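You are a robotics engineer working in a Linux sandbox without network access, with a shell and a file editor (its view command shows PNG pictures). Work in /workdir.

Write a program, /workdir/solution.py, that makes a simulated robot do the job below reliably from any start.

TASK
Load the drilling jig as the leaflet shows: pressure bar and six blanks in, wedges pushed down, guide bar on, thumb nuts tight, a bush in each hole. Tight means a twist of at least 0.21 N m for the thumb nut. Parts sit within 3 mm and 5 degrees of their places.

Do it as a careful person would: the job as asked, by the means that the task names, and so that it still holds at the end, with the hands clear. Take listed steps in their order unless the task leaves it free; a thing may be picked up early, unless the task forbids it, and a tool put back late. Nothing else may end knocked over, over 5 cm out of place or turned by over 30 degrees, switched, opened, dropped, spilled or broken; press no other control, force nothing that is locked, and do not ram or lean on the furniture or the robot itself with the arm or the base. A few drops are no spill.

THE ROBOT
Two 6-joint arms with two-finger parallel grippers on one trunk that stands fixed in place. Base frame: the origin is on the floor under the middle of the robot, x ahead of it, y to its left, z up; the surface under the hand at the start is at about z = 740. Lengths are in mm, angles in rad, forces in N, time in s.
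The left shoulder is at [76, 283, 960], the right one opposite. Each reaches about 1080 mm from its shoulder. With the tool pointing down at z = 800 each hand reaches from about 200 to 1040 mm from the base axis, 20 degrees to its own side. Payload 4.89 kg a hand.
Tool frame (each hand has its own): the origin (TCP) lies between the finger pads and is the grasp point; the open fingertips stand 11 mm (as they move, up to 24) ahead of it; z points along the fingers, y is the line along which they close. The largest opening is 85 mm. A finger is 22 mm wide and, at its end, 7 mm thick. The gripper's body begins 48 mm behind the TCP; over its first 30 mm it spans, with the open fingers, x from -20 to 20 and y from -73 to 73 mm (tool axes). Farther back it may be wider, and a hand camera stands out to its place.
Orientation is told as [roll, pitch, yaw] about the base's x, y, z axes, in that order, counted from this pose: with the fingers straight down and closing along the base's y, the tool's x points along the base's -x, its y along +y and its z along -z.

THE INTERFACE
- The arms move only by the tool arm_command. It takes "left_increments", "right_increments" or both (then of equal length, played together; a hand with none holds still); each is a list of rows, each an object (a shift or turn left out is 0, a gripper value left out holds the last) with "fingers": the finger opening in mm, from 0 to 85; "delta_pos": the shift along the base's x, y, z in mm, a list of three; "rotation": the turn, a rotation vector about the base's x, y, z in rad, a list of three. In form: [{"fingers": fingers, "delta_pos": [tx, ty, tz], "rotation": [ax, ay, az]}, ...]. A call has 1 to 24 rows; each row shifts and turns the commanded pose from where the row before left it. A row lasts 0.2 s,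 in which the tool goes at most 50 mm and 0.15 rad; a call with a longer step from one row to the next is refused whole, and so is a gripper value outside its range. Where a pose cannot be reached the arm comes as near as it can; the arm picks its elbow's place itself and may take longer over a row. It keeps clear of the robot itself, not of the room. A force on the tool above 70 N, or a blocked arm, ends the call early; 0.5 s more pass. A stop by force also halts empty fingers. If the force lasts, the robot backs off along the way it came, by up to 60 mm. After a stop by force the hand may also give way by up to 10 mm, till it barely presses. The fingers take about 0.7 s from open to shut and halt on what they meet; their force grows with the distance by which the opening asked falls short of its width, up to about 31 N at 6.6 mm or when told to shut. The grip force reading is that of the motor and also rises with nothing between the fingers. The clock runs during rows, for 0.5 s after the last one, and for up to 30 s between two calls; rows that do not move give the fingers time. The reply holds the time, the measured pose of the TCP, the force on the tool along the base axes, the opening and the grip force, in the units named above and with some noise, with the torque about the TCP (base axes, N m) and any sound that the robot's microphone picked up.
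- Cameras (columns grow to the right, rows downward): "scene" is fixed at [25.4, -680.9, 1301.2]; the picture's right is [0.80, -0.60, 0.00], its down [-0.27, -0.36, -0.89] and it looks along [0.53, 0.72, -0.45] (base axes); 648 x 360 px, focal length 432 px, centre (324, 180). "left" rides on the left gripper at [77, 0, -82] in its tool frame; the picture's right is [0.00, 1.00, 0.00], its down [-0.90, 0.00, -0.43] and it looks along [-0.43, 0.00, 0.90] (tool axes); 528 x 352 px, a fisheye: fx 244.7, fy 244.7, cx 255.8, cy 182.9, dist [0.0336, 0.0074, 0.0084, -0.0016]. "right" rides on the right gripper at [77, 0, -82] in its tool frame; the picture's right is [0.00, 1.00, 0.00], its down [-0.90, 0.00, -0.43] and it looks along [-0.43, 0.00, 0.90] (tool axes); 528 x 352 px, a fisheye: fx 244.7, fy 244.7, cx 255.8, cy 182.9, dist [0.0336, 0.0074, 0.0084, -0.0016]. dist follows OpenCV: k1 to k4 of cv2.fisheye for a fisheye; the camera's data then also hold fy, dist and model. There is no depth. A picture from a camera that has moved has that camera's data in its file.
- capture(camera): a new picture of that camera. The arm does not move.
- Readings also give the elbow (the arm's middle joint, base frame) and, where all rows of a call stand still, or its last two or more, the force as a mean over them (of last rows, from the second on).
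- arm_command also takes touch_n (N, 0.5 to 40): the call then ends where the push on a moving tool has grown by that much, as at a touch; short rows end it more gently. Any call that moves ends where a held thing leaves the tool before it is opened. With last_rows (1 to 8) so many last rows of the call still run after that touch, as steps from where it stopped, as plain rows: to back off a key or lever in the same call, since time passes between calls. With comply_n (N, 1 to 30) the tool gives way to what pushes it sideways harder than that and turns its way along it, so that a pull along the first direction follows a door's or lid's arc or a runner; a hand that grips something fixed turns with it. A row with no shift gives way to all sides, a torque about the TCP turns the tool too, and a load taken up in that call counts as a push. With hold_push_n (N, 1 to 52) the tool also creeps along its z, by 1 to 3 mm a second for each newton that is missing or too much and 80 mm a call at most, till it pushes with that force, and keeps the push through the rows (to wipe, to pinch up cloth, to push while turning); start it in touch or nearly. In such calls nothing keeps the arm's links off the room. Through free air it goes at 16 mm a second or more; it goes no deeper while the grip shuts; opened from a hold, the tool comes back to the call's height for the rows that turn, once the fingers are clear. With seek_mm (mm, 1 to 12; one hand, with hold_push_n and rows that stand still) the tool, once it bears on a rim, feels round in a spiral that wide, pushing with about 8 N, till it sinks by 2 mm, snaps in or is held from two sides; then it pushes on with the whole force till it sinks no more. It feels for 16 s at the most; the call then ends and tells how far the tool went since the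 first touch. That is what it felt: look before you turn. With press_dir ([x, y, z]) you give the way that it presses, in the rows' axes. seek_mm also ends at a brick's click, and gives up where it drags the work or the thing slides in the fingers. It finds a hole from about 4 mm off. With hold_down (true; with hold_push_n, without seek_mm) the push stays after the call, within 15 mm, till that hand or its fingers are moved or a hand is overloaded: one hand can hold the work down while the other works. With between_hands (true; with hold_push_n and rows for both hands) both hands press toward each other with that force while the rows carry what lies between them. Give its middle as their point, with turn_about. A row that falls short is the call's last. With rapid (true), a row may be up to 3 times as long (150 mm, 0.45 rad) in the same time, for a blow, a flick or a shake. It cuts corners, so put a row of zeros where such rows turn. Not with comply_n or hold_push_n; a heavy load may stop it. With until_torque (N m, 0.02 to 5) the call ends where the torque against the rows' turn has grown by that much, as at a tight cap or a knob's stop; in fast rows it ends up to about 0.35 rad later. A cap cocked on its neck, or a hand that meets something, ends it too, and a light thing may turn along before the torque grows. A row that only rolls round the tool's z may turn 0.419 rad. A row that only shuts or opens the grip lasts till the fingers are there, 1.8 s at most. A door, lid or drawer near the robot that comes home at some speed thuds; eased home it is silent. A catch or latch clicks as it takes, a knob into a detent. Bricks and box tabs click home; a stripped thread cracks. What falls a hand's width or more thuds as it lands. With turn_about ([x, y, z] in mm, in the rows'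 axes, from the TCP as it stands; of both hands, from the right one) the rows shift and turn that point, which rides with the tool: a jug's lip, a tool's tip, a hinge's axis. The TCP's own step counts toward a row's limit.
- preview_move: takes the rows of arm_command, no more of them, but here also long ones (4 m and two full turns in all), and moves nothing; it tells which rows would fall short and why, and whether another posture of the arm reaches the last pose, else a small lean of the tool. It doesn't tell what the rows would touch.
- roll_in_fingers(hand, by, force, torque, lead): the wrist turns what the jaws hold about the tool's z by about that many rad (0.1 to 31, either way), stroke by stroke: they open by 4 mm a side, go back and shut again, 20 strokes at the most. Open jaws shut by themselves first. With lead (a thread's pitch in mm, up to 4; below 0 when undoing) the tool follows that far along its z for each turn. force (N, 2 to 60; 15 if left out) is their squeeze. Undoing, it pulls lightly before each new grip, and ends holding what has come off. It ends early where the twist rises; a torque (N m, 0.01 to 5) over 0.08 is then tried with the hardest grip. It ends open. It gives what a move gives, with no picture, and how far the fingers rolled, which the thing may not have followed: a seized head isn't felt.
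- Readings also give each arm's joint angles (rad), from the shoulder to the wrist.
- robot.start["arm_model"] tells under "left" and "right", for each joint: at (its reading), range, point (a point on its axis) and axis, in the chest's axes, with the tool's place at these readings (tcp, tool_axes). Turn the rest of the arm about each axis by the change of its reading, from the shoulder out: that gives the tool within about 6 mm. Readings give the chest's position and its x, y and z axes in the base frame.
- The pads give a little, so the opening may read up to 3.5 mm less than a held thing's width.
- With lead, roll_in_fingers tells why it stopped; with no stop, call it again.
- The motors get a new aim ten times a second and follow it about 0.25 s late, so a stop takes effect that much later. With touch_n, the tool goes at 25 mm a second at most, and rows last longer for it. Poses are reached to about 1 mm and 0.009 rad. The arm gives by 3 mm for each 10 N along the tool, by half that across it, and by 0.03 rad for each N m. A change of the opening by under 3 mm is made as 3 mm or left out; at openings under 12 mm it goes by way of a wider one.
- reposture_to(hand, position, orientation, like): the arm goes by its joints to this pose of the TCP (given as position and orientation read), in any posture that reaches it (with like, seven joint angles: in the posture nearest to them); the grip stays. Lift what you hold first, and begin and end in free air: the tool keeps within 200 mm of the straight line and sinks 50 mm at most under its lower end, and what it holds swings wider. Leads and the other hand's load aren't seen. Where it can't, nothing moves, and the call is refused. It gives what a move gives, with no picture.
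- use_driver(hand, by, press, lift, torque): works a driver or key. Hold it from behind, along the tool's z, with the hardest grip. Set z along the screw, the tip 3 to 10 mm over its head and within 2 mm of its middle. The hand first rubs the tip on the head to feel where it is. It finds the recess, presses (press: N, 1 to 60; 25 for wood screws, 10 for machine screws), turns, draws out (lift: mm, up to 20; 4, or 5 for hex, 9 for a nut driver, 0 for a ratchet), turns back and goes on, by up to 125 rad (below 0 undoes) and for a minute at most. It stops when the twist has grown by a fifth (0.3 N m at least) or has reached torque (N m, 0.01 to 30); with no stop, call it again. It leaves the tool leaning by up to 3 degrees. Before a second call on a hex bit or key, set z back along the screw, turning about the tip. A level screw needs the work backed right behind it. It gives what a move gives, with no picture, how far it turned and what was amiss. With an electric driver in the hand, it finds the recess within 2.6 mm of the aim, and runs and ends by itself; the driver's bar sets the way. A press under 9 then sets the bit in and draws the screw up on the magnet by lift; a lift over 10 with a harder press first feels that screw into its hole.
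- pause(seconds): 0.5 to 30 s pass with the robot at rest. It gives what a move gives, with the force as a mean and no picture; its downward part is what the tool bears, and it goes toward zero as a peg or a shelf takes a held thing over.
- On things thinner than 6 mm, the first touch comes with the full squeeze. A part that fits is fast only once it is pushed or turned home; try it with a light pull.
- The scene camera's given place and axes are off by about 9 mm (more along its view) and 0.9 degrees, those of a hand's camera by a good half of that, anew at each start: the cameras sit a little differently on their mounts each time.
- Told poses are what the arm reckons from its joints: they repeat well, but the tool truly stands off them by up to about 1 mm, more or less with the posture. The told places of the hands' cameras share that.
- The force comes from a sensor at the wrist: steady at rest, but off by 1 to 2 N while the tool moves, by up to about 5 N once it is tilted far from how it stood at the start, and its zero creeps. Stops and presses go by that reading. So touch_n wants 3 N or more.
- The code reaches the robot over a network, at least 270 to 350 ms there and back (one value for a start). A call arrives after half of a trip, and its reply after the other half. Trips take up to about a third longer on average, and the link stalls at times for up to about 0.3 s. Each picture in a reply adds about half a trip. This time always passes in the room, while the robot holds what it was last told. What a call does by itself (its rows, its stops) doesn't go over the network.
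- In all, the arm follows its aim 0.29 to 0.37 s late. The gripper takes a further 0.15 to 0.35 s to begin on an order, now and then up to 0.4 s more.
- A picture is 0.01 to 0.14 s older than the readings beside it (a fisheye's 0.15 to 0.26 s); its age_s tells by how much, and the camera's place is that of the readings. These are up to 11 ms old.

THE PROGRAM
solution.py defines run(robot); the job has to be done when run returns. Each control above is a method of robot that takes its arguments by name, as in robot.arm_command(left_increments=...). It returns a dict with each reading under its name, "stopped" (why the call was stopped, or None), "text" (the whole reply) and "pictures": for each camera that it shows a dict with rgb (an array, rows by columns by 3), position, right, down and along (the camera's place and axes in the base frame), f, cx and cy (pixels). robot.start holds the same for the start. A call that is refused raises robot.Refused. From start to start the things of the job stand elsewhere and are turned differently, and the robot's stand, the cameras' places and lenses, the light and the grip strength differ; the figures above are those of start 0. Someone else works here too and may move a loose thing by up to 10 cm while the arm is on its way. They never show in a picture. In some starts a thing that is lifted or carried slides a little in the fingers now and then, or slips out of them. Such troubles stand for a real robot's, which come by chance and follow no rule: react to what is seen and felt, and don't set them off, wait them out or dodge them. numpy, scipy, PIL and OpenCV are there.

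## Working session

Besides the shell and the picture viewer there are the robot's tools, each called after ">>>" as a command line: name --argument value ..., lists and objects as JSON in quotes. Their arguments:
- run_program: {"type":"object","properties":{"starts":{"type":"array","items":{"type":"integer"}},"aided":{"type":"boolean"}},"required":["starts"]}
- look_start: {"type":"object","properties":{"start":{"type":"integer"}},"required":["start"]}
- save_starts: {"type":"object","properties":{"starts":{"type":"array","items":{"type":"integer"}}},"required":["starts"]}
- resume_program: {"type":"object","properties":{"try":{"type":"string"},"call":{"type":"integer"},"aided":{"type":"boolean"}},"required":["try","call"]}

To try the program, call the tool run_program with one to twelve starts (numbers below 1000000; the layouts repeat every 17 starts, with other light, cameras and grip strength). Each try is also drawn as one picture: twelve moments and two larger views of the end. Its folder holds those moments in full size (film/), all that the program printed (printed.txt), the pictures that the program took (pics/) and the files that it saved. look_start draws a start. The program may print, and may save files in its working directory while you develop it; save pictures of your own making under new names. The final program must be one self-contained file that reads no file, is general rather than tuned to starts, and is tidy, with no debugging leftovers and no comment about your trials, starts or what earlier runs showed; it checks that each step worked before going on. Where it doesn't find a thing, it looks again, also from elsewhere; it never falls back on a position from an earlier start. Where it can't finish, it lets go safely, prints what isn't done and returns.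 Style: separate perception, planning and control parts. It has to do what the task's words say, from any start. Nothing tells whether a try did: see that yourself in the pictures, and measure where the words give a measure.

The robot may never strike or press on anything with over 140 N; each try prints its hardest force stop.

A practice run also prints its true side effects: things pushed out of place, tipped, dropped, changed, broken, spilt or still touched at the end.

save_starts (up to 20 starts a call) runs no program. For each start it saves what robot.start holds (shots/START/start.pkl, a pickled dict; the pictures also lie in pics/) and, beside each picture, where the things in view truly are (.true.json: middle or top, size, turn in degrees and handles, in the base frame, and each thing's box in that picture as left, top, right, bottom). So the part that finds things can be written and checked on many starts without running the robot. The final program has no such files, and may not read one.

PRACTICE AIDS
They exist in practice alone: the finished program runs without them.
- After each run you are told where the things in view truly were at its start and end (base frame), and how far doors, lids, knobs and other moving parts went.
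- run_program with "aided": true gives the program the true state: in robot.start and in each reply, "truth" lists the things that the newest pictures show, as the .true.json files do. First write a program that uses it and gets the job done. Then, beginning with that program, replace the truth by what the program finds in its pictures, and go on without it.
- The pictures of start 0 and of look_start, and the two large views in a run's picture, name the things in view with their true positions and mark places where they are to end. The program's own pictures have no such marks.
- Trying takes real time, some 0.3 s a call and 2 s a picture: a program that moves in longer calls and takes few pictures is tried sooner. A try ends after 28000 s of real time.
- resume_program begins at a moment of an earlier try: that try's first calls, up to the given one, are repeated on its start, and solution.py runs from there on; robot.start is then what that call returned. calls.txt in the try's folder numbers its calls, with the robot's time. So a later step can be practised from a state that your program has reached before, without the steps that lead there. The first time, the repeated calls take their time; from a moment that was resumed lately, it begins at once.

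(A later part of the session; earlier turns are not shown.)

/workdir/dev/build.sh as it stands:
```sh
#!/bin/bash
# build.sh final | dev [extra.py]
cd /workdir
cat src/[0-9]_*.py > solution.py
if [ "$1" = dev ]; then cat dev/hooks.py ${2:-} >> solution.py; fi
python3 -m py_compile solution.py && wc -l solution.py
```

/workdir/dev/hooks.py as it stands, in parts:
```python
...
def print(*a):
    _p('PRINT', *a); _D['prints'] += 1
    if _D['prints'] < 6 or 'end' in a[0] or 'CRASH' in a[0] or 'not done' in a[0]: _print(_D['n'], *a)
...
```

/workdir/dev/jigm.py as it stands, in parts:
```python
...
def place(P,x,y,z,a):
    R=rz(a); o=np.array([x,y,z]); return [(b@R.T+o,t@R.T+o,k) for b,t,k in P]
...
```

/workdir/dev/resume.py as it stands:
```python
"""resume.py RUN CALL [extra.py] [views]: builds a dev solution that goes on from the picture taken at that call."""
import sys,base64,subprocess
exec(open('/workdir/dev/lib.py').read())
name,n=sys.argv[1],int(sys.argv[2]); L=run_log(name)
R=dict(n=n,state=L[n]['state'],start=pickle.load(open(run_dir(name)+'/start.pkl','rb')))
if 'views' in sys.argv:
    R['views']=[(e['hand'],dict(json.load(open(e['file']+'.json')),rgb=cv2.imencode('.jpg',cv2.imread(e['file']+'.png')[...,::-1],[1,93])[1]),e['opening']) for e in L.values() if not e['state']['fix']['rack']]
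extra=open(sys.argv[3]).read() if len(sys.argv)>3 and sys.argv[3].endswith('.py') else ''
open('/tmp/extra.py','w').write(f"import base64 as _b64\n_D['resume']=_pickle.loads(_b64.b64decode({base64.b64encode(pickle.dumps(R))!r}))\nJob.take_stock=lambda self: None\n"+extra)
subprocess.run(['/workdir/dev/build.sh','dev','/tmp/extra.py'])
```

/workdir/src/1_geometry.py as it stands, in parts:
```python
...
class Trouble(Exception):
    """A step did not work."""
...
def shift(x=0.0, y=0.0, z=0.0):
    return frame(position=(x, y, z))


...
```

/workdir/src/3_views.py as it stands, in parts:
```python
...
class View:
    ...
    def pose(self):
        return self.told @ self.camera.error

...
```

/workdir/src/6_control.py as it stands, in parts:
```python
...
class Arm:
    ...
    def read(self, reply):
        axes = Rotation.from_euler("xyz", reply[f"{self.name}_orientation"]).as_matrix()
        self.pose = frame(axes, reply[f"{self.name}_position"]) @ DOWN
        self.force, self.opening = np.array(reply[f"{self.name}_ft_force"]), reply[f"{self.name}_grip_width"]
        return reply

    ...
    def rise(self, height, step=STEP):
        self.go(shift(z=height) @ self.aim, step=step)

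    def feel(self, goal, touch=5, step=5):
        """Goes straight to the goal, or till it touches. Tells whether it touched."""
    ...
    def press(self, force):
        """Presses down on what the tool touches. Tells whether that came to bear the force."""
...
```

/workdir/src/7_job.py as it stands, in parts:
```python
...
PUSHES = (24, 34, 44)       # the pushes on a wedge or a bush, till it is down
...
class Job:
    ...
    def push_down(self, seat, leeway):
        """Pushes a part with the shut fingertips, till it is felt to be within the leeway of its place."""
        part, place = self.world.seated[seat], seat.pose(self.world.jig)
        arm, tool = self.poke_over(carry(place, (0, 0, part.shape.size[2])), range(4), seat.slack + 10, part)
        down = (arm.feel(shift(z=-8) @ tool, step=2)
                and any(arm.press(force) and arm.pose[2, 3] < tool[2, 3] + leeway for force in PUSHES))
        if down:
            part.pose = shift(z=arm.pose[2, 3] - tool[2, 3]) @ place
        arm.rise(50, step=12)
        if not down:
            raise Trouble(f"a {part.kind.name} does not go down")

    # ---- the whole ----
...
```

```bash
cd /workdir; pkill -f "sleep 20"; sort -k2 -n /tmp/memlog.txt | tail -1; awk '/PLAN bush/{f=1} f' runs/056_start106/log.txt | grep -v "jig 0\|fit3 blank\|fit1 guide\|feel False" | cut -c1-170
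```

```text
13:22:00 2394 1590
[43 89s] PLAN bush  right put_aside from [715.6 -22.4 753. ] cost 0.0 0.1 0.1 yaw 0>-10 slant 0>0 open 32 28
[45 124s]    fit1 bush 0.75 d[ 0.6 -0.2  0. ] r[0. 0. 0.] err[ 0.2 -0.6  0. ] tilt0
[53 142s]    held bush 0.65 w18.1 F[-0.2  0.1  0.9] T[-1. -3.  1.]  err[-0.  -0.2 -0.6] tilt1
[55 148s]    feel True rest[-0.1  0.   4.1] rot[0.2 0.2 0.3] F[ 0.4 -0.1  1.1] w18.1
[57 152s] PLAN pressure bar 0 right seat from [ 436.3 -106.1  765. ] cost 0.0 0.1 0.6 yaw -1>90 slant 0>0 open 32 28
[59 156s]    fit1 pressure bar 0.88 d[ 0.8 -0.   0. ] r[ 0.   0.  -0.1] err[ 0.1 -0.1  0. ] tilt0
[66 174s]    held pressure bar 0.87 w18.1 F[ 0.1 -0.8 -1.2] T[9. 2. 0.]  err[-1.4  0.4 -0.9] tilt1
[69 183s]    feel True rest[ 0.1  6.9 -0.5] rot[ 0.1  0.  -0. ] F[-1.1  0.8 -0.8] w18.1
[70 186s]    stop [-0.   0.5 -0. ]
[71 189s]    feel True rest[0.9 0.3 3.2] rot[ 0.1 -0.1 -0. ] F[-0.4  0.   1.8] w18.1
[74 193s]    fit1 pressure bar 0.94 d[ 0.4  0.7 -1.1] r[-0.   0.6  0.1] err[-0.7  0.1 -1.5] tilt0
[74 193s] PLAN blank 85 left seat from [429.7 260.7 806. ] cost 0.0 0.9 0.1 yaw -85>-90 slant 0>0 open 37 33
[77 203s]    fit1 blank 0.83 d[-0.3  0.  -0.2] r[0.  0.1 0.1] err[-0.6 -0.3 -0.2] tilt0
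[84 218s]    held blank 0.88 w22.9 F[-0.2  0.3  0.3] T[-1.  1.  2.]  err[-1.5 -0.2 -0. ] tilt0
[90 234s]    fit1 blank 0.76 d[-0.1 -0.1 -0.3] r[-0.2 -0.2 -0. ] err[-1.2 -0.4 -0.3] tilt0
[90 234s] PLAN blank 51 left seat from [477.5 264.4 806. ] cost 0.0 1.0 0.2 yaw -85>-90 slant 0>0 open 33 33
[92 239s]    fit1 blank 0.79 d[-0.4 -0.4 -0.3] r[0. 0. 0.] err[-0.9 -0.  -0.3] tilt0
[99 255s]    held blank 0.84 w22.9 F[-0.2 -0.1  0.8] T[ 4. -1.  0.]  err[-1.1 -0.  -0.7] tilt0
[102 267s]    feel True rest[-0.1 -0.4  2.6] rot[-0.1  0.   0.2] F[-0.2  0.6  1.1] w22.9
[105 271s]    fit1 blank 0.73 d[-0.6 -0.2 -0.3] r[-0.3  0.   0. ] err[-1.6 -0.4 -0.5] tilt0
[105 271s] PLAN blank 17 left seat from [525.  268.1 806. ] cost 0.0 1.0 0.2 yaw -85>-90 slant 0>0 open 33 33
[107 276s]    fit1 blank 0.80 d[-0.   0.1 -0.2] r[0.  0.1 0.1] err[-1.   0.2 -0.2] tilt0
[114 292s]    held blank 0.83 w22.9 F[0.3 0.  0.5] T[ 0.  6. -1.]  err[-0.8  0.1  0.1] tilt0
[120 308s]    fit1 blank 0.78 d[ 0.1 -0.2 -0.2] r[-0.2 -0.2 -0. ] err[-1.  -0.6 -0.4] tilt0
[120 308s] PLAN blank -17 left seat from [577.4 216.3 806. ] cost 0.0 0.9 0.2 yaw -86>-90 slant 0>0 open 37 33
[123 315s]    fit1 blank 0.56 d[-0.4 -0.1 -0.1] r[0.1 0.  0.1] err[-1.1  0.2 -0.1] tilt0
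[130 330s]    held blank 0.84 w22.9 F[ 0.4 -0.1  0.4] T[1. 9. 2.]  err[-0.9 -0.1 -0.2] tilt0
[136 346s]    fit1 blank 0.78 d[ 0.3 -0.4 -0.3] r[-0.2  0.1 -0. ] err[-0.7 -0.5 -0.3] tilt0
[136 346s] PLAN blank -51 left seat from [529.4 212.4 806. ] cost 0.0 0.2 0.2 yaw -85>-90 slant 0>0 open 37 33
[138 350s]    fit1 blank 0.64 d[-0.1  0.1 -0.2] r[ 0.1  0.1 -0.2] err[-0.7 -0.5 -0.2] tilt0
[145 365s]    held blank 0.77 w22.9 F[ 0.2 -0.1  0.2] T[2. 6. 1.]  err[-1.   0.3 -0.1] tilt1
[151 381s]    fit1 blank 0.78 d[-1.  -0.2 -0.1] r[-0.2 -0.1  0. ] err[-1.  -0.3  0.1] tilt0
[151 381s] PLAN blank -85 left seat from [572.6 271.9 806. ] cost 0.0 0.2 0.2 yaw -86>-90 slant 0>0 open 37 33
[154 388s]    fit1 blank 0.63 d[ 0.   0.2 -0.1] r[0.1 0.1 0.2] err[-1.4  0.1 -0.1] tilt0
[161 404s]    held blank 0.73 w22.9 F[ 0.2 -0.1  0.6] T[ 3.  6. -1.]  err[-1.2  0.3  0.5] tilt0
[167 420s]    fit1 blank 0.77 d[-0.7 -0.2 -0.1] r[-0.3  0.2  0. ] err[-1.7  0.5  0.3] tilt0
[170 432s]    feel True rest[-10.    0.5   1.9] rot[-0.1  0.2  0. ] F[-1.4  0.7  0. ] w0.0
[171 435s] PLAN wedge 51 left seat from [481.7 208.7 786. ] cost 0.0 0.1 0.7 yaw 5>-0 slant 0>0 open 39 35
[173 438s]    fit1 wedge 0.67 d[-0.4 -0.3  0.1] r[-0.  -0.  -0.3] err[-0.7 -0.6  0.1] tilt0
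[180 453s]    held wedge 0.59 w24.8 F[ 0.2  0.3 -0.2] T[-4.  5. -2.]  err[-1.2 -0.1 -0.7] tilt1
[183 464s]    feel True rest[-0.1  0.6  2.5] rot[-0.1 -0.2  0.1] F[0.2 0.  1.2] w24.8
[185 468s] PLAN wedge -51 left seat from [433.9 204.8 786. ] cost 0.0 0.1 0.7 yaw 5>-0 slant 0>0 open 39 35
[188 475s]    fit1 wedge 0.64 d[-0.2 -0.2  0.1] r[ 0. -0.  0.] err[-1.2 -0.4  0.1] tilt0
[195 490s]    held wedge 0.58 w24.8 F[-1.   0.2 -0.1] T[ -3. -12.  -2.]  err[-1.1 -0.8 -0.5] tilt1
[198 500s]    feel True rest[-0.3  0.4  3.6] rot[-0.1 -0.3  0. ] F[-0.4  0.1  0.9] w24.8
[203 515s]    feel True rest[ 0.8 -0.4  7.4] rot[-0.   0.3  0. ] F[0.  0.  1.2] w0.0
[206 521s]    press True tip 844.2 F[-4.9  2.8 23.9]
[210 534s]    feel True rest[ 0.2 -0.1  7.6] rot[ 0.1 -0.2  0. ] F[-0.1  0.   1.6] w0.0
[212 539s]    press True tip 844.2 F[-2.2  3.3 23.2]
[216 551s]    feel True rest[ 0.5 -0.5  7.5] rot[ 0.1 -0.2  0. ] F[ 0.  -0.1  1.1] w0.0
[219 558s]    press True tip 843.8 F[-1.   1.  23.7]
[223 570s]    feel True rest[0.  0.3 7.6] rot[0.  0.2 0. ] F[-0.3 -0.2  1.4] w0.0
[226 576s]    press True tip 844.1 F[-2.1  1.7 23.1]
[227 579s] PLAN guide bar 0 right seat from [ 627.5 -240.4  748. ] cost 1.4 0.5 0.4 yaw -0>90 slant 0>0 open 44 40
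[237 606s]    held guide bar 0.86 w30.0 F[-1.1 -0.3 -3.8] T[ -8. -17.  -1.]  err[-0.6 -0.   0.5] tilt0
[239 615s]    rub [637.  -30.8 898.5] -90.0 F[ 0.5  1.9 -3. ] T[14.  3. -1.]
[240 620s]    rub [637.4 -30.7 887.3] -89.9 F[-0.4  0.3 -2.7] T[-7. -6.  0.]
[241 626s]    rub [637.4 -30.7 880.9] -90.0 F[-1.1  2.   1.8] T[11.  6. -2.]
[242 628s]    feel True rest[0.  0.  3.9] rot[ 0.1  0.  -0. ] F[ 0.7 -0.7 -1.8] w30.0
[245 632s] PLAN thumb nut -135.1 right seat from [ 538.1 -305.9  750. ] cost 0.0 0.1 0.2 yaw 4>0 slant 0>0 open 43.7 39.7
[247 637s]    fit1 thumb nut 0.83 d[0.  0.1 0. ] r[0.  0.  1.5] 
[254 654s]    held thumb nut 0.68 w29.6 F[-0.1 -0.7  0.2] T[ 9. -2. -1.]  err[120.5 548.5 178.3] tilt0
[256 659s]    feel True rest[ 0.6  0.7 10.6] rot[ 0.1 -0.1 -0.1] F[0.1 0.3 1.5] w29.6
[257 664s]    ! arm_command stopped in row 3 (right hand): it sank and bears again, or is held from two sides; the commanded pose is now the measured one ['the right tool
[257 664s]    seek True [637.9 104.6 904. ] F[-0.3 -1.   1.2]
[258 731s]    ! roll_in_fingers None ['fingers rolled: 17.802', 'strokes: 7']
[258 731s]    screw False z902.5 F[-0.1 -0.2 -0.3] w44.7
[259 799s]    ! roll_in_fingers None ['fingers rolled: 15.708', 'strokes: 6']
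[259 799s]    screw False z900.4 F[ 0.4 -0.1  0.3] w44.7
[260 837s]    ! roll_in_fingers the twist at the wrist rose to the torque asked for ['fingers rolled: 4.433', 'strokes: 4']
[260 837s]    screw True z899.8 F[ 0.3 -0.6 -0.5] w44.7
[262 839s]    fit1 thumb nut 0.80 d[-0.   0.2  1.5] r[  0.   -0.  -10.5] 
[262 839s] PLAN thumb nut 135.1 right seat from [ 516.4 -444.   750. ] cost 0.0 0.1 0.2 yaw 1>0 slant 0>0 open 43.7 39.7
[264 846s]    fit1 thumb nut 0.74 d[-0.2  0.2  0. ] r[ 0.   0.  -0.7] 
[271 862s]    held thumb nut 0.70 w29.6 F[ 0.4 -0.4  0.9] T[6. 5. 0.]  err[-0.2 -0.6 -0.8] tilt0
[273 866s]    feel True rest[ 0.7  1.1 10.1] rot[-0.  -0.1 -0. ] F[ 1.1 -0.7  1. ] w29.6
[274 871s]    ! arm_command stopped in row 3 (right hand): it sank and bears again, or is held from two sides; the commanded pose is now the measured one ['the right tool
[274 871s]    seek True [ 637.8 -165.1  903.9] F[ 0.3 -2.5  2.1]
[275 939s]    ! roll_in_fingers None ['fingers rolled: 18.151', 'strokes: 7']
[275 939s]    screw False z900.9 F[-0.4  0.  -0.2] w44.3
[276 1007s]    ! roll_in_fingers None ['fingers rolled: 15.708', 'strokes: 6']
[276 1007s]    screw False z898.5 F[ 0.9 -0.8  0.7] w44.7
[277 1044s]    ! roll_in_fingers the twist at the wrist rose to the torque asked for ['fingers rolled: 3.997', 'strokes: 4']
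[277 1044s]    screw True z898.5 F[-1.2 -1.   0.5] w44.3
[279 1047s]    fit1 thumb nut 0.79 d[-0.2  0.4  1. ] r[  0.   -0.  -15.9] 
[279 1047s] PLAN bush -85 right seat from [ 420. -360.  753.] cost 0.0 0.1 0.3 yaw -10>0 slant 0>0 open 32 28
[281 1052s]    fit1 bush 0.77 d[-0.6  0.2  0. ] r[0. 0. 0.] err[-0.6  0.2  0. ] tilt0
[288 1068s]    held bush 0.52 w18.1 F[ 0.5 -0.3  0.1] T[5. 9. 2.]  err[-0.6 -0.1 -0.8] tilt1
[290 1074s]    feel True rest[0.4 0.3 3.2] rot[ 0.2  0.1 -0.2] F[-0.2 -0.5  2.1] w18.1
[293 1079s]    fit1 bush 0.78 d[-0.   0.   0.6] r[-0. -0.  0.] err[-1.  -0.3  0.9] tilt0
[293 1079s] PLAN bush -51 right seat from [ 732.1 -149.6  753. ] cost 0.0 0.2 0.4 yaw 140>60 slant 0>0 open 32 28
[295 1086s]    fit1 bush 0.82 d[ 0.2 -0.1  0. ] r[0. 0. 0.] err[-0.7 -0.7  0. ] tilt0
[302 1102s]    held bush 0.62 w18.1 F[0.7 0.3 0.9] T[-3. 11.  2.]  err[-0.4  0.1  0. ] tilt1
[304 1108s]    feel True rest[0.5 0.4 3.8] rot[-0.1 -0.   0.2] F[ 0.5 -0.2  1.9] w18.1
[307 1112s]    fit1 bush 0.88 d[ 0.1 -0.1  0.8] r[-0. -0.  0.] err[-0.8 -0.3  0.5] tilt0
[307 1112s] PLAN bush -17 right seat from [ 342.8 -253.9  753. ] cost 0.0 0.1 0.4 yaw 10>50 slant 0>0 open 32 28
[309 1117s]    fit1 bush 0.78 d[ 0.  -0.4  0. ] r[0. 0. 0.] err[-0.1 -0.3  0. ] tilt0
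[316 1133s]    held bush 0.60 w18.1 F[ 0.7 -0.4  0.4] T[ 6. 12.  3.]  err[-0.1 -0.6 -0.5] tilt0
[318 1139s]    feel True rest[0.1 0.3 3.8] rot[-0.  -0.2 -0.2] F[-0.2 -0.5  0.7] w18.1
[321 1143s]    fit1 bush 0.84 d[-0.1  0.   1.2] r[ 0. -0.  0.] err[-0.9 -0.1  0.8] tilt0
[321 1143s] PLAN bush 17 right seat from [ 775.4 -189.5  753. ] cost 0.0 0.1 0.3 yaw 20>50 slant 0>0 open 32 28
[323 1148s]    fit1 bush 0.76 d[0.4 0.2 0. ] r[0. 0. 0.] err[-0.2 -0.3  0. ] tilt0
[330 1163s]    held bush 0.66 w18.1 F[ 0.8 -0.9  0.4] T[13. 13.  4.]  err[-0.1  1.   0.2] tilt1
[332 1168s]    feel True rest[ 0.8  0.7 14.3] rot[ 0.   0.1 -0. ] F[1.  0.2 0.1] w18.1
[333 1174s]    rub [637.4 -47.5 886.1] -101.4 F[1.5 1.7 0.3] T[12. -8.  3.]
[334 1179s]    rub [637.7 -47.8 882.9] -141.2 F[ 0.1 -0.9  4.8] T[17.  7. 12.]
[335 1181s]    feel True rest[0.  0.  5.4] rot[ 0.  -0.  -0.1] F[ 0.7 -0.7  0.6] w18.1
[338 1185s]    fit1 bush 0.84 d[-0.  -0.1  0.4] r[ 0. -0. -0.] err[ 0.1 -0.5 -2. ] tilt1
[338 1185s] PLAN bush 51 right seat from [ 569.6 -404.3  753. ] cost 0.0 0.1 0.3 yaw 50>50 slant 0>0 open 32 28
[340 1191s]    fit1 bush 0.81 d[-0.2 -0.2  0. ] r[0. 0. 0.] err[-0.6 -0.5  0. ] tilt0
[347 1207s]    held bush 0.62 w18.1 F[ 0.4 -0.3  0.9] T[4. 7. 2.]  err[-0.6  0.1 -0.2] tilt0
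[349 1212s]    feel True rest[-0.1  0.4 15.4] rot[ 0.1 -0.1 -0.1] F[ 0.6 -1.1  2. ] w18.1
[350 1217s]    rub [637.2 -82.  891.4] -101.3 F[-0.3 -0.6  4.7] T[ 5. -3.  3.]
[351 1223s]    rub [636.9 -82.1 890.1] -141.4 F[ 0.8 -0.6  3.5] T[ 7.  8. 10.]
[352 1228s]    rub [637.2 -82.6 884.9] -72.6 F[4.5 0.  1.7] T[4. 8. 4.]
[353 1234s]    rub [636.8 -82.1 881.2] -141.5 F[-0.1 -1.   3. ] T[ 7.  4. 19.]
[354 1235s]    feel True rest[0.  0.  3.6] rot[ 0.   0.  -0.1] F[ 0.7 -0.8  1.3] w17.6
[357 1239s]    fit1 bush 0.86 d[-0.2  0.1  0.1] r[ 0. -0. -0.] err[ 0.2 -0.1 -0.3] tilt0
[357 1239s] PLAN bush 85 right seat from [ 886.8 -325.6  753. ] cost 0.0 0.1 0.4 yaw 0>50 slant 0>0 open 32 28
[359 1244s]    fit1 bush 0.75 d[0.7 0.1 0. ] r[0. 0. 0.] err[-0.5 -0.6  0. ] tilt0
[366 1260s]    held bush 0.59 w18.1 F[ 0.5  0.  -0.6] T[1. 8. 4.]  err[-0.5 -0.1 -0.1] tilt0
[368 1266s]    feel True rest[-0.1 -0.1  3.8] rot[-0.  -0.2 -0. ] F[ 0.6 -0.4  1.2] w18.1
[371 1271s]    fit1 bush 0.88 d[-0.2  0.1  0.2] r[ 0. -0.  0.] err[-0.7 -0.1 -0.2] tilt0
[374 1282s]    feel True rest[-0.3 -0.1  7.6] rot[ 0.   0.1 -0.1] F[0.3 0.4 1.2] w0.0
[376 1286s]    press True tip 906.1 F[-4.1  3.1 23. ]
[379 1294s]    feel True rest[ 0.  -0.2  7.6] rot[ 0.   0.1 -0.1] F[-0.2 -0.1  0.8] w0.0
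[381 1299s]    press True tip 906.1 F[-4.6  2.8 22.2]
[384 1307s]    feel True rest[-0.7 -0.3  7.7] rot[ 0.   0.1 -0.1] F[ 0.1 -0.1  1.3] w0.0
[386 1311s]    press True tip 906.2 F[-4.3  3.5 22.1]
[389 1319s]    feel True rest[-0.2  0.1  9. ] rot[ 0.1  0.1 -0.1] F[-0.3  0.   1.6] w0.0
[392 1326s]    press True tip 907.5 F[-4.3  3.1 24.1]
[395 1334s]    feel True rest[-0.2 -0.4  7.5] rot[ 0.1  0.1 -0.1] F[-0.3  0.1  1.2] w0.0
[398 1340s]    press True tip 906.0 F[-3.4  3.3 23.2]
[401 1348s]    feel True rest[-0.   0.2  7.2] rot[ 0.1  0.1 -0.1] F[ 0.  -0.4  0.3] w0.0
[404 1354s]    press True tip 905.7 F[-4.3  2.8 24. ]
[412 1375s]    fit3 pressure bar 0.83 d[ 0.2  0.3 -0.3] r[-0.9 -0.1 -0. ] err[-0.1 -0.9 -0.6] tilt1
[412 1375s]    fit3 wedge 0.42 d[-0.4  0.2  0.5] r[0.1 0.2 0. ] err[-1.4 -1.  -1.5] tilt2
[412 1375s]    fit3 wedge 0.41 d[-0.4  0.   0.3] r[ 0.1 -0.3 -0. ] err[-1.5 -1.2 -1.4] tilt3
[412 1375s]    fit3 guide bar 0.77 d[-0.3  0.1  0.3] r[-0.3 -0.  -0.1] err[-0.9 -0.1  0.3] tilt0
[412 1375s]    fit3 thumb nut 0.71 d[-0.1 -0.   0.8] r[  0.   -0.  -10.7] 
[412 1375s]    fit3 thumb nut 0.75 d[0.  0.2 0.6] r[ -0.   -0.  -15.3] 
[412 1375s]    fit3 bush 0.83 d[ 0.  -0.1  0.5] r[-0.  0. -0.] err[-0.7 -0.3 -0.4] tilt0
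[412 1375s]    fit3 bush 0.84 d[ 0.1 -0.3  0.8] r[-0.  0. -0.] err[-0.6 -0.4 -0.2] tilt0
[412 1375s]    fit3 bush 0.84 d[ 0.  -0.   0.7] r[-0.  0. -0.] err[-0.6 -1.2 -0.1] tilt0
[412 1375s]    fit3 bush 0.81 d[-0.2 -0.5  0.3] r[ 0.  0. -0.] err[ 0.2 -0.7 -1.2] tilt1
[412 1375s]    fit3 bush 0.83 d[-0.2 -0.3  0.7] r[0. 0. 0.] err[-0.7 -0.4 -0.4] tilt0
[412 1375s]    fit3 bush 0.82 d[-0.2 -0.4  1.2] r[0. 0. 0.] err[-0.7 -0.5 -0.1] tilt0
[414 1384s] PRINT end; cpu 94 seated 18
```

```bash
cd /workdir; for s in 106 107 108 109 110 111 112 113 114 115; do echo -n "$s: "; awk '/PLAN bush 85/{f=1} f' runs/056_start$s/log.txt | grep -o "tip [0-9.]*" | awk '{printf "%s ", $2}'; echo -n " | seen "; grep "fit3 bush" runs/056_start$s/log.txt | tail -6 | sed 's/.*err\[//; s/\].*tilt/ t/' | awk '{printf "%s%s ", $3,$4}'; echo; done
```

```text
106: 906.1 906.1 906.2 907.5 906.0 905.7  | seen -0.4t0 -0.2t0 -0.1t0 -1.2t1 -0.4t0 -0.1t0 
107: 906.8 906.9 906.8 906.9 906.9 906.8  | seen -0.5t0 -0.2t0 0.1t0 0.2t0 -0.9t1 -0.1t0 
108: 906.9 906.8 906.8 906.9 906.8 906.7  | seen -0.4t0 -0.t0 -0.8t0 -0.6t0 -0.6t0 -0.8t0 
109: 907.0 907.2 907.2 906.8 907.3 907.1  | seen -1.t0 -0.7t0 -0.5t0 -0.4t0 -0.3t0 -0.1t0 
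110: 906.6 906.6 906.7 906.3 906.5 906.4  | seen 0.3t0 0.4t0 0.8t0 0.6t0 0.7t0 0.8t0 
111: 906.9 907.1 907.4 906.5 906.9 907.0  | seen -0.t0 -0.9t1 0.t0 1.t0 1.2t0 1.3t0 
112: 906.9 906.9 906.8 906.9 906.9 906.8  | seen 0.8t0 0.6t0 0.6t0 0.7t0 1.1t0 1.1t0 
113: 907.3 907.4 907.2 907.3 907.2 907.3  | seen -0.t0 -0.2t0 -0.4t0 -0.1t0 -0.2t0 -0.3t0 
114: 907.4 907.3 907.5 907.3 907.3 907.0  | seen -0.1t0 -0.1t0 -0.2t0 0.t0 0.t0 -0.2t0 
115: 906.9 906.9 907.1 907.1 906.9 907.2  | seen -0.2t0 0.2t0 0.3t0 -0.1t0 0.2t0 0.2t0 
```

```bash
cd /workdir; python3 - <<'EOF'
p='src/7_job.py'; s=open(p).read()
def rep(a,b):
    global s
    assert s.count(a)==1,a
    s=s.replace(a,b)
rep('''        """Pushes a part with the shut fingertips, till it is felt to be within the leeway of its place."""
''','''        """Pushes a part down with the shut fingertips, and feels whether it ends within the leeway of its place."""
''')
rep('''        down = (arm.feel(shift(z=-8) @ tool, step=2)
                and any(arm.press(force) and arm.pose[2, 3] < tool[2, 3] + leeway for force in PUSHES))
        if down:
            part.pose = shift(z=arm.pose[2, 3] - tool[2, 3]) @ place
        arm.rise(50, step=12)
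        if not down:
            raise Trouble(f"a {part.kind.name} does not go down")
''','''        height = np.inf
        if arm.feel(shift(z=-8) @ tool, step=2):
            for force in PUSHES:
                if height > 0.8 and arm.press(force):
                    height = arm.pose[2, 3] - tool[2, 3]
        arm.rise(50, step=12)
        if height > leeway:
            raise Trouble(f"a {part.kind.name} does not go down")
        part.pose = shift(z=height) @ place
''')
open(p,'w').write(s)
EOF
cat > dev/ex_tail.py <<'EOF'


_steps = Job.steps
Job.steps = lambda self: _steps(self)[-7:]
EOF
python3 dev/resume.py 056_start106 371 dev/ex_tail.py; awk -F'[][ ]' '$2>=232 && $2<=290' runs/056_start115/log.txt | cut -c1-200
```

```text
1921 solution.py
[234 579s]    press True tip 845.2 F[-2.7  1.3 23.7]
[238 591s]    feel True rest[0.3 0.1 7.8] rot[-0.  0.  0.] F[ 0.4 -0.1  1.6] w0.0
[241 597s]    press True tip 845.1 F[-1.6  2.5 24.9]
[242 600s] PLAN guide bar 0 right seat from [ 678.3 -189.7  748. ] cost 1.4 0.4 0.4 yaw -0>90 slant 0>0 open 44 40
[245 607s]    fit1 guide bar 0.96 d[-0.   0.3  0. ] r[0.  0.  0.1] err[0.3 0.6 0. ] tilt0
[247 614s]    feel True rest[-0.7 -0.  11.8] rot[ 0.2  0.2 -0. ] F[-1.1 -0.1  0.8] w44.4
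[247 614s] PRINT trouble: the fingers met something over the guide bar
[247 614s] PLAN guide bar 0 right seat from [ 678.3 -189.4  748. ] cost 1.4 0.4 0.4 yaw 0>90 slant 0>0 open 44 40
[250 619s]    fit1 guide bar 0.09 d[-0.9 -1.5  0. ] r[ 0.   0.  -0.3] err[ 54.4 -29.9   0. ] tilt0
[257 635s] found guide bar 0.84[ 624. -161.]z1
[257 635s]    fit3 guide bar 0.11 d[ 0.1 -0.9 -0.5] r[0.1 0.7 0. ] err[ 65.5 180.3 140. ] tilt0
[257 635s]    fit3 guide bar 0.10 d[ 1.  -0.4  0.4] r[ 0.4 -0.2 -0.1] err[ 66.4 180.8 144.8] tilt0
[257 635s]    fit3 guide bar 0.11 d[ 0.2 -0.5 -0.8] r[0.  0.9 0.2] err[ 65.6 180.7 147.6] tilt0
[257 635s]    fit3 guide bar 0.12 d[ 1.1 -0.5  0.4] r[ 0.5 -0.1 -0. ] err[ 66.5 180.7 152.8] tilt0
[257 635s]    fit3 guide bar 0.12 d[ 0.3 -0.6 -1.2] r[-0.4  0.9  0.2] err[ 65.7 180.6 155.2] tilt0
[257 635s]    fit3 guide bar 0.10 d[ 1.   0.5 -0.7] r[-0.8  0.3  0.2] err[ 66.4 181.7 159.7] tilt0
[257 635s]    fit3 guide bar 0.10 d[-1.8 -0.   1. ] r[-0.2 -1.1 -0.3] err[ 63.6 181.2 165.4] tilt0
[257 635s]    in seat []
[257 635s]    foreign False [ 623.6 -160.7  748. ]
[257 635s] PLAN guide bar 0 right seat from [ 623.6 -160.7  748. ] cost 1.4 0.1 0.4 yaw -0>90 slant 0>0 open 44 40
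[259 643s]    fit1 guide bar 0.98 d[-0.1 -0.2  0. ] r[ 0.  0. -0.] err[0.5 0.1 0. ] tilt0
[261 648s]    feel False rest[ 0.2 -0.2 -1. ] rot[-0.1 -0.2  0.1] F[-1.   0.1  0.7] w44.0
[263 653s]    feel False rest[ 0.1 -0.1 -0.7] rot[0.1 0.2 0.1] F[-1.  -0.2 -4.4] w29.9
[266 660s]    held guide bar 0.90 w29.9 F[-0.6  0.2 -2.7] T[-11.  -3.   1.]  err[-0.5  1.   0.4] tilt0
[266 660s]    jig 0.47 [688.2  20.7 740. ] -90.0
[268 668s]    rub [688.4  20.7 893.4] -90.0 F[-1.3 -0.2 -3.3] T[-11. -12.   2.]
[269 673s]    rub [688.4  20.9 881. ] -90.1 F[-0.5  0.3 -0.4] T[ 4. -3. -1.]
[270 675s]    feel True rest[-0.1  0.   3.7] rot[0. 0. 0.] F[-0.7  0.4 -2.2] w29.9
[273 679s]    fit1 guide bar 0.96 d[-0.2  0.   0.2] r[-0. -0.  0.] err[-0.8  0.7  0.5] tilt0
[273 679s]    fit1 guide bar 0.96 d[-0.   0.   0.1] r[-0.1  0.3  0. ] err[-0.8  0.7  0.6] tilt0
[273 679s] PLAN thumb nut -135.1 right seat from [ 426.2 -194.5  750. ] cost 0.0 0.1 0.2 yaw 7>0 slant 0>0 open 43.7 39.7
[275 684s]    fit1 thumb nut 0.85 d[-0.1 -0.3  0. ] r[0.  0.  3.3] err[0.1 0.2 0. ] tilt0
[277 689s]    feel False rest[0.9 0.  0. ] rot[0.1 0.1 0.2] F[-0.7  0.   0.5] w43.6
[279 694s]    feel False rest[ 0.1  0.  -0.1] rot[0.2 0.  0.2] F[-0.8  0.4 -0.6] w29.7
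[282 701s]    held thumb nut 0.69 w29.7 F[-1.1  0.1 -0.1] T[ -1. -12.  -1.]  err[-0.1  1.1  0.4] tilt1
[282 701s]    fit1 guide bar 0.76 d[ 0.2 -0.1  0.2] r[-0. -0.  0.] err[-0.6  0.6  0.7] tilt0
[284 705s]    feel True rest[-0.4 -0.  10.7] rot[-0.2  0.2  0. ] F[-1.  -0.2  1.1] w29.7
[285 723s]    ! arm_command None ['the right tool went since the first touch: [-0.5, -0.2, -1.3]']
[287 726s]    feel True rest[ 0.1 -4.4  0. ] rot[-0.1  0.2 -0.5] F[-0.4 -0.7  0.3] w29.7
[288 727s]    feel True rest[0.1 4.6 0. ] rot[-0.1  0.2 -0.4] F[-0.3  0.2  0.4] w29.7
[288 727s]    CAUGHT True
[288 727s]    seek True [687.8 155.8 903.1] F[-0.3  0.2  0.4]
[289 794s]    ! roll_in_fingers None ['fingers rolled: 17.802', 'strokes: 7']
[289 794s]    screw False z899.7 F[-1.  -0.5  0.4] w44.4
[290 858s]    ! roll_in_fingers None ['fingers rolled: 15.708', 'strokes: 6']
[290 858s]    screw False z897.6 F[-0.9  0.   0. ] w44.4
```

>>> resume_program --try "runs/056_start106" --call 371 --aided true

```text
start 106: the program ran to its end; ended at 1386 s after 44 calls; force stops 0; side effects: none; picture: runs/057_start106/film.png
truly, at the start (base frame, mm): pressure bar middle [437.0, -106.0, 765.0], turned 178.0 degrees; guide bar middle [628.0, -240.0, 748.0], turned 0.0 degrees; slat blank middle [430.0, 261.0, 806.0], turned -85.0 degrees; slat blank middle [478.0, 264.0, 806.0], turned -85.0 degrees; slat blank middle [526.0, 268.0, 806.0], turned -85.0 degrees; slat blank middle [574.0, 272.0, 806.0], turned -85.0 degrees; slat blank middle [530.0, 213.0, 806.0], turned -85.0 degrees; slat blank middle [578.0, 216.0, 806.0], turned -85.0 degrees; clamping wedge middle [435.0, 205.0, 786.0], turned -85.0 degrees; clamping wedge middle [482.0, 209.0, 786.0], turned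 -85.0 degrees; drill bush middle [888.0, -325.0, 753.0], turned -24.0 degrees; drill bush middle [776.0, -189.0, 753.0], turned 153.0 degrees; drill bush middle [733.0, -149.0, 753.0], turned 138.0 degrees; drill bush middle [570.0, -404.0, 753.0], turned 79.0 degrees; drill bush middle [716.0, -22.0, 753.0], turned 136.0 degrees; drill bush middle [343.0, -254.0, 753.0], turned -73.0 degrees
truly, at the end (base frame, mm): pressure bar middle [617.0, -30.0, 785.0], turned -90.0 degrees; guide bar middle [638.0, -31.0, 888.0], turned 90.0 degrees; slat blank middle [638.0, -115.0, 820.0], turned -90.0 degrees; slat blank middle [638.0, -81.0, 820.0], turned -90.0 degrees; slat blank middle [638.0, -47.0, 820.0], turned -90.0 degrees; slat blank middle [638.0, 55.0, 820.0], turned -90.0 degrees; slat blank middle [638.0, 21.0, 820.0], turned -90.0 degrees; slat blank middle [638.0, -13.0, 820.0], turned -90.0 degrees; clamping wedge middle [603.0, 21.0, 806.0], turned -90.0 degrees; clamping wedge middle [603.0, -81.0, 806.0], turned -90.0 degrees; drill bush middle [638.0, -116.0, 894.0], turned 26.0 degrees; drill bush middle [637.0, -48.0, 896.0], turned 172.0 degrees; drill bush middle [638.0, 20.0, 894.0], turned 57.0 degrees; drill bush middle [637.0, -82.0, 894.0], turned 68.0 degrees; drill bush middle [638.0, 54.0, 894.0], turned 136.0 degrees; drill bush middle [638.0, -13.0, 894.0], turned -33.0 degrees
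415 end; cpu 2 seated 18
```

```bash
cd /workdir; grep -v "fit\|jig 0" runs/057_start106/log.txt | cut -c1-150; grep "fit3 bush" runs/057_start106/log.txt; python3 - <<'EOF'
import pickle
L=pickle.load(open('/workdir/runs/057_start106/log.pkl','rb'))
for t in L[-1]['truth']:
    if t['name'] in('drill bush','guide bar'): print(t)
EOF
```

```text
[374 1282s]    feel True rest[-0.2 -0.3  7.6] rot[ 0.   0.1 -0.1] F[0.2 0.6 0.7] w0.0
[376 1286s]    press True tip 906.1 F[-3.9  2.6 22.8]
[379 1295s]    feel True rest[ 0.1 -0.5  7.7] rot[ 0.   0.1 -0.1] F[-0.4  0.3  1.3] w0.0
[381 1299s]    press True tip 906.2 F[-4.8  2.9 22.5]
[384 1307s]    feel True rest[-0.3 -0.4  7.5] rot[ 0.   0.1 -0.1] F[ 0.  -0.3  0.5] w0.0
[387 1314s]    press True tip 906.0 F[-5.5  3.6 23.5]
[390 1321s]    feel True rest[-0.2 -0.1  8.9] rot[ 0.1  0.1 -0.1] F[ 0.  -0.1  1.2] w0.0
[393 1328s]    press True tip 907.3 F[-4.   2.7 23.5]
[396 1336s]    feel True rest[-0.2 -0.2  7.6] rot[ 0.1  0.1 -0.1] F[-0.2  0.   1.1] w0.0
[399 1342s]    press True tip 906.1 F[-3.4  2.7 23.4]
[402 1350s]    feel True rest[ 0.4 -0.3  7.5] rot[ 0.1  0.1 -0.1] F[-0.2  0.5  1. ] w0.0
[405 1356s]    press True tip 906.1 F[-4.2  4.1 24.4]
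[415 1386s] PRINT end; cpu 2 seated 18
[413 1377s]    fit3 bush 0.82 d[ 0.1 -0.2  0.8] r[-0.  0.  0.] err[-0.9 -0.3 -0.1] tilt0
[413 1377s]    fit3 bush 0.84 d[ 0.1 -0.4  0.9] r[-0.  0. -0.] err[-0.8 -0.5  0.1] tilt0
[413 1377s]    fit3 bush 0.84 d[ 0.1 -0.1  1.3] r[-0.  0. -0.] err[-0.8 -1.2  0.3] tilt0
[413 1377s]    fit3 bush 0.81 d[-0.1 -0.5  0.7] r[-0.  0.  0.] err[ 0.  -0.6 -1. ] tilt1
[413 1377s]    fit3 bush 0.83 d[-0.2 -0.3  0.9] r[ 0.  0. -0.] err[ 0.  -0.4 -0. ] tilt0
[413 1377s]    fit3 bush 0.82 d[-0.2 -0.3  1. ] r[0. 0. 0.] err[-0.9 -0.4  0.1] tilt0
{'name': 'guide bar', 'centre': [638.0, -31.0, 888.0], 'size': [304.0, 30.0, 16.0], 'yaw': 90.0, 'tilt': 0, 'foot_top_z': [880.0, 896.0]}
{'name': 'drill bush', 'centre': [638.0, -116.0, 894.0], 'size': [18.0, 18.0, 26.0], 'yaw': 26.0, 'tilt': 0, 'foot_top_z': [881.0, 907.0]}
{'name': 'drill bush', 'centre': [637.0, -48.0, 896.0], 'size': [18.0, 18.0, 26.0], 'yaw': 172.0, 'tilt': 1, 'foot_top_z': [883.0, 909.0]}
{'name': 'drill bush', 'centre': [638.0, 20.0, 894.0], 'size': [18.0, 18.0, 26.0], 'yaw': 57.0, 'tilt': 0, 'foot_top_z': [881.0, 907.0]}
{'name': 'drill bush', 'centre': [637.0, -82.0, 894.0], 'size': [18.0, 18.0, 26.0], 'yaw': 68.0, 'tilt': 0, 'foot_top_z': [881.0, 907.0]}
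{'name': 'drill bush', 'centre': [638.0, 54.0, 894.0], 'size': [18.0, 18.0, 26.0], 'yaw': 136.0, 'tilt': 0, 'foot_top_z': [881.0, 907.0]}
{'name': 'drill bush', 'centre': [638.0, -13.0, 894.0], 'size': [18.0, 18.0, 26.0], 'yaw': -33.0, 'tilt': 0, 'foot_top_z': [881.0, 907.0]}
```

```bash
cd /workdir; cp -r src src.bak_1420; dev/build.sh final; awk 'length>120{print FILENAME": "FNR}' solution.py; python3 -m pyflakes solution.py 2>&1 | head; grep -n "open(\|pickle\|truth\|sleep\|print(" solution.py; python3 - <<'EOF'
import ast,re,collections
s=open('/workdir/solution.py').read(); t=ast.parse(s)
names=set()
for n in ast.walk(t):
    if isinstance(n,(ast.FunctionDef,ast.ClassDef)): names.add(n.name)
    if isinstance(n,(ast.Import,ast.ImportFrom)): names|={a.asname or a.name for a in n.names}
for n in t.body:
    if isinstance(n,ast.Assign):
        for x in ast.walk(n.targets[0]):
            if isinstance(x,ast.Name): names.add(x.id)
c=collections.Counter(re.findall(r'\w+',s))
print('unused:',[n for n in names if c[n]<2])
EOF
md5sum solution.py; cp solution.py final_v1.py
```

```text
1809 solution.py
python3.13: No module named pyflakes
1793:                print(f"trouble: {trouble}")
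1809:        print("not done: " + ", ".join(dict.fromkeys(name for name, _ in steps)))
unused: ['run']
0ccafe42517cbdc374893df69b88fb56  solution.py
```

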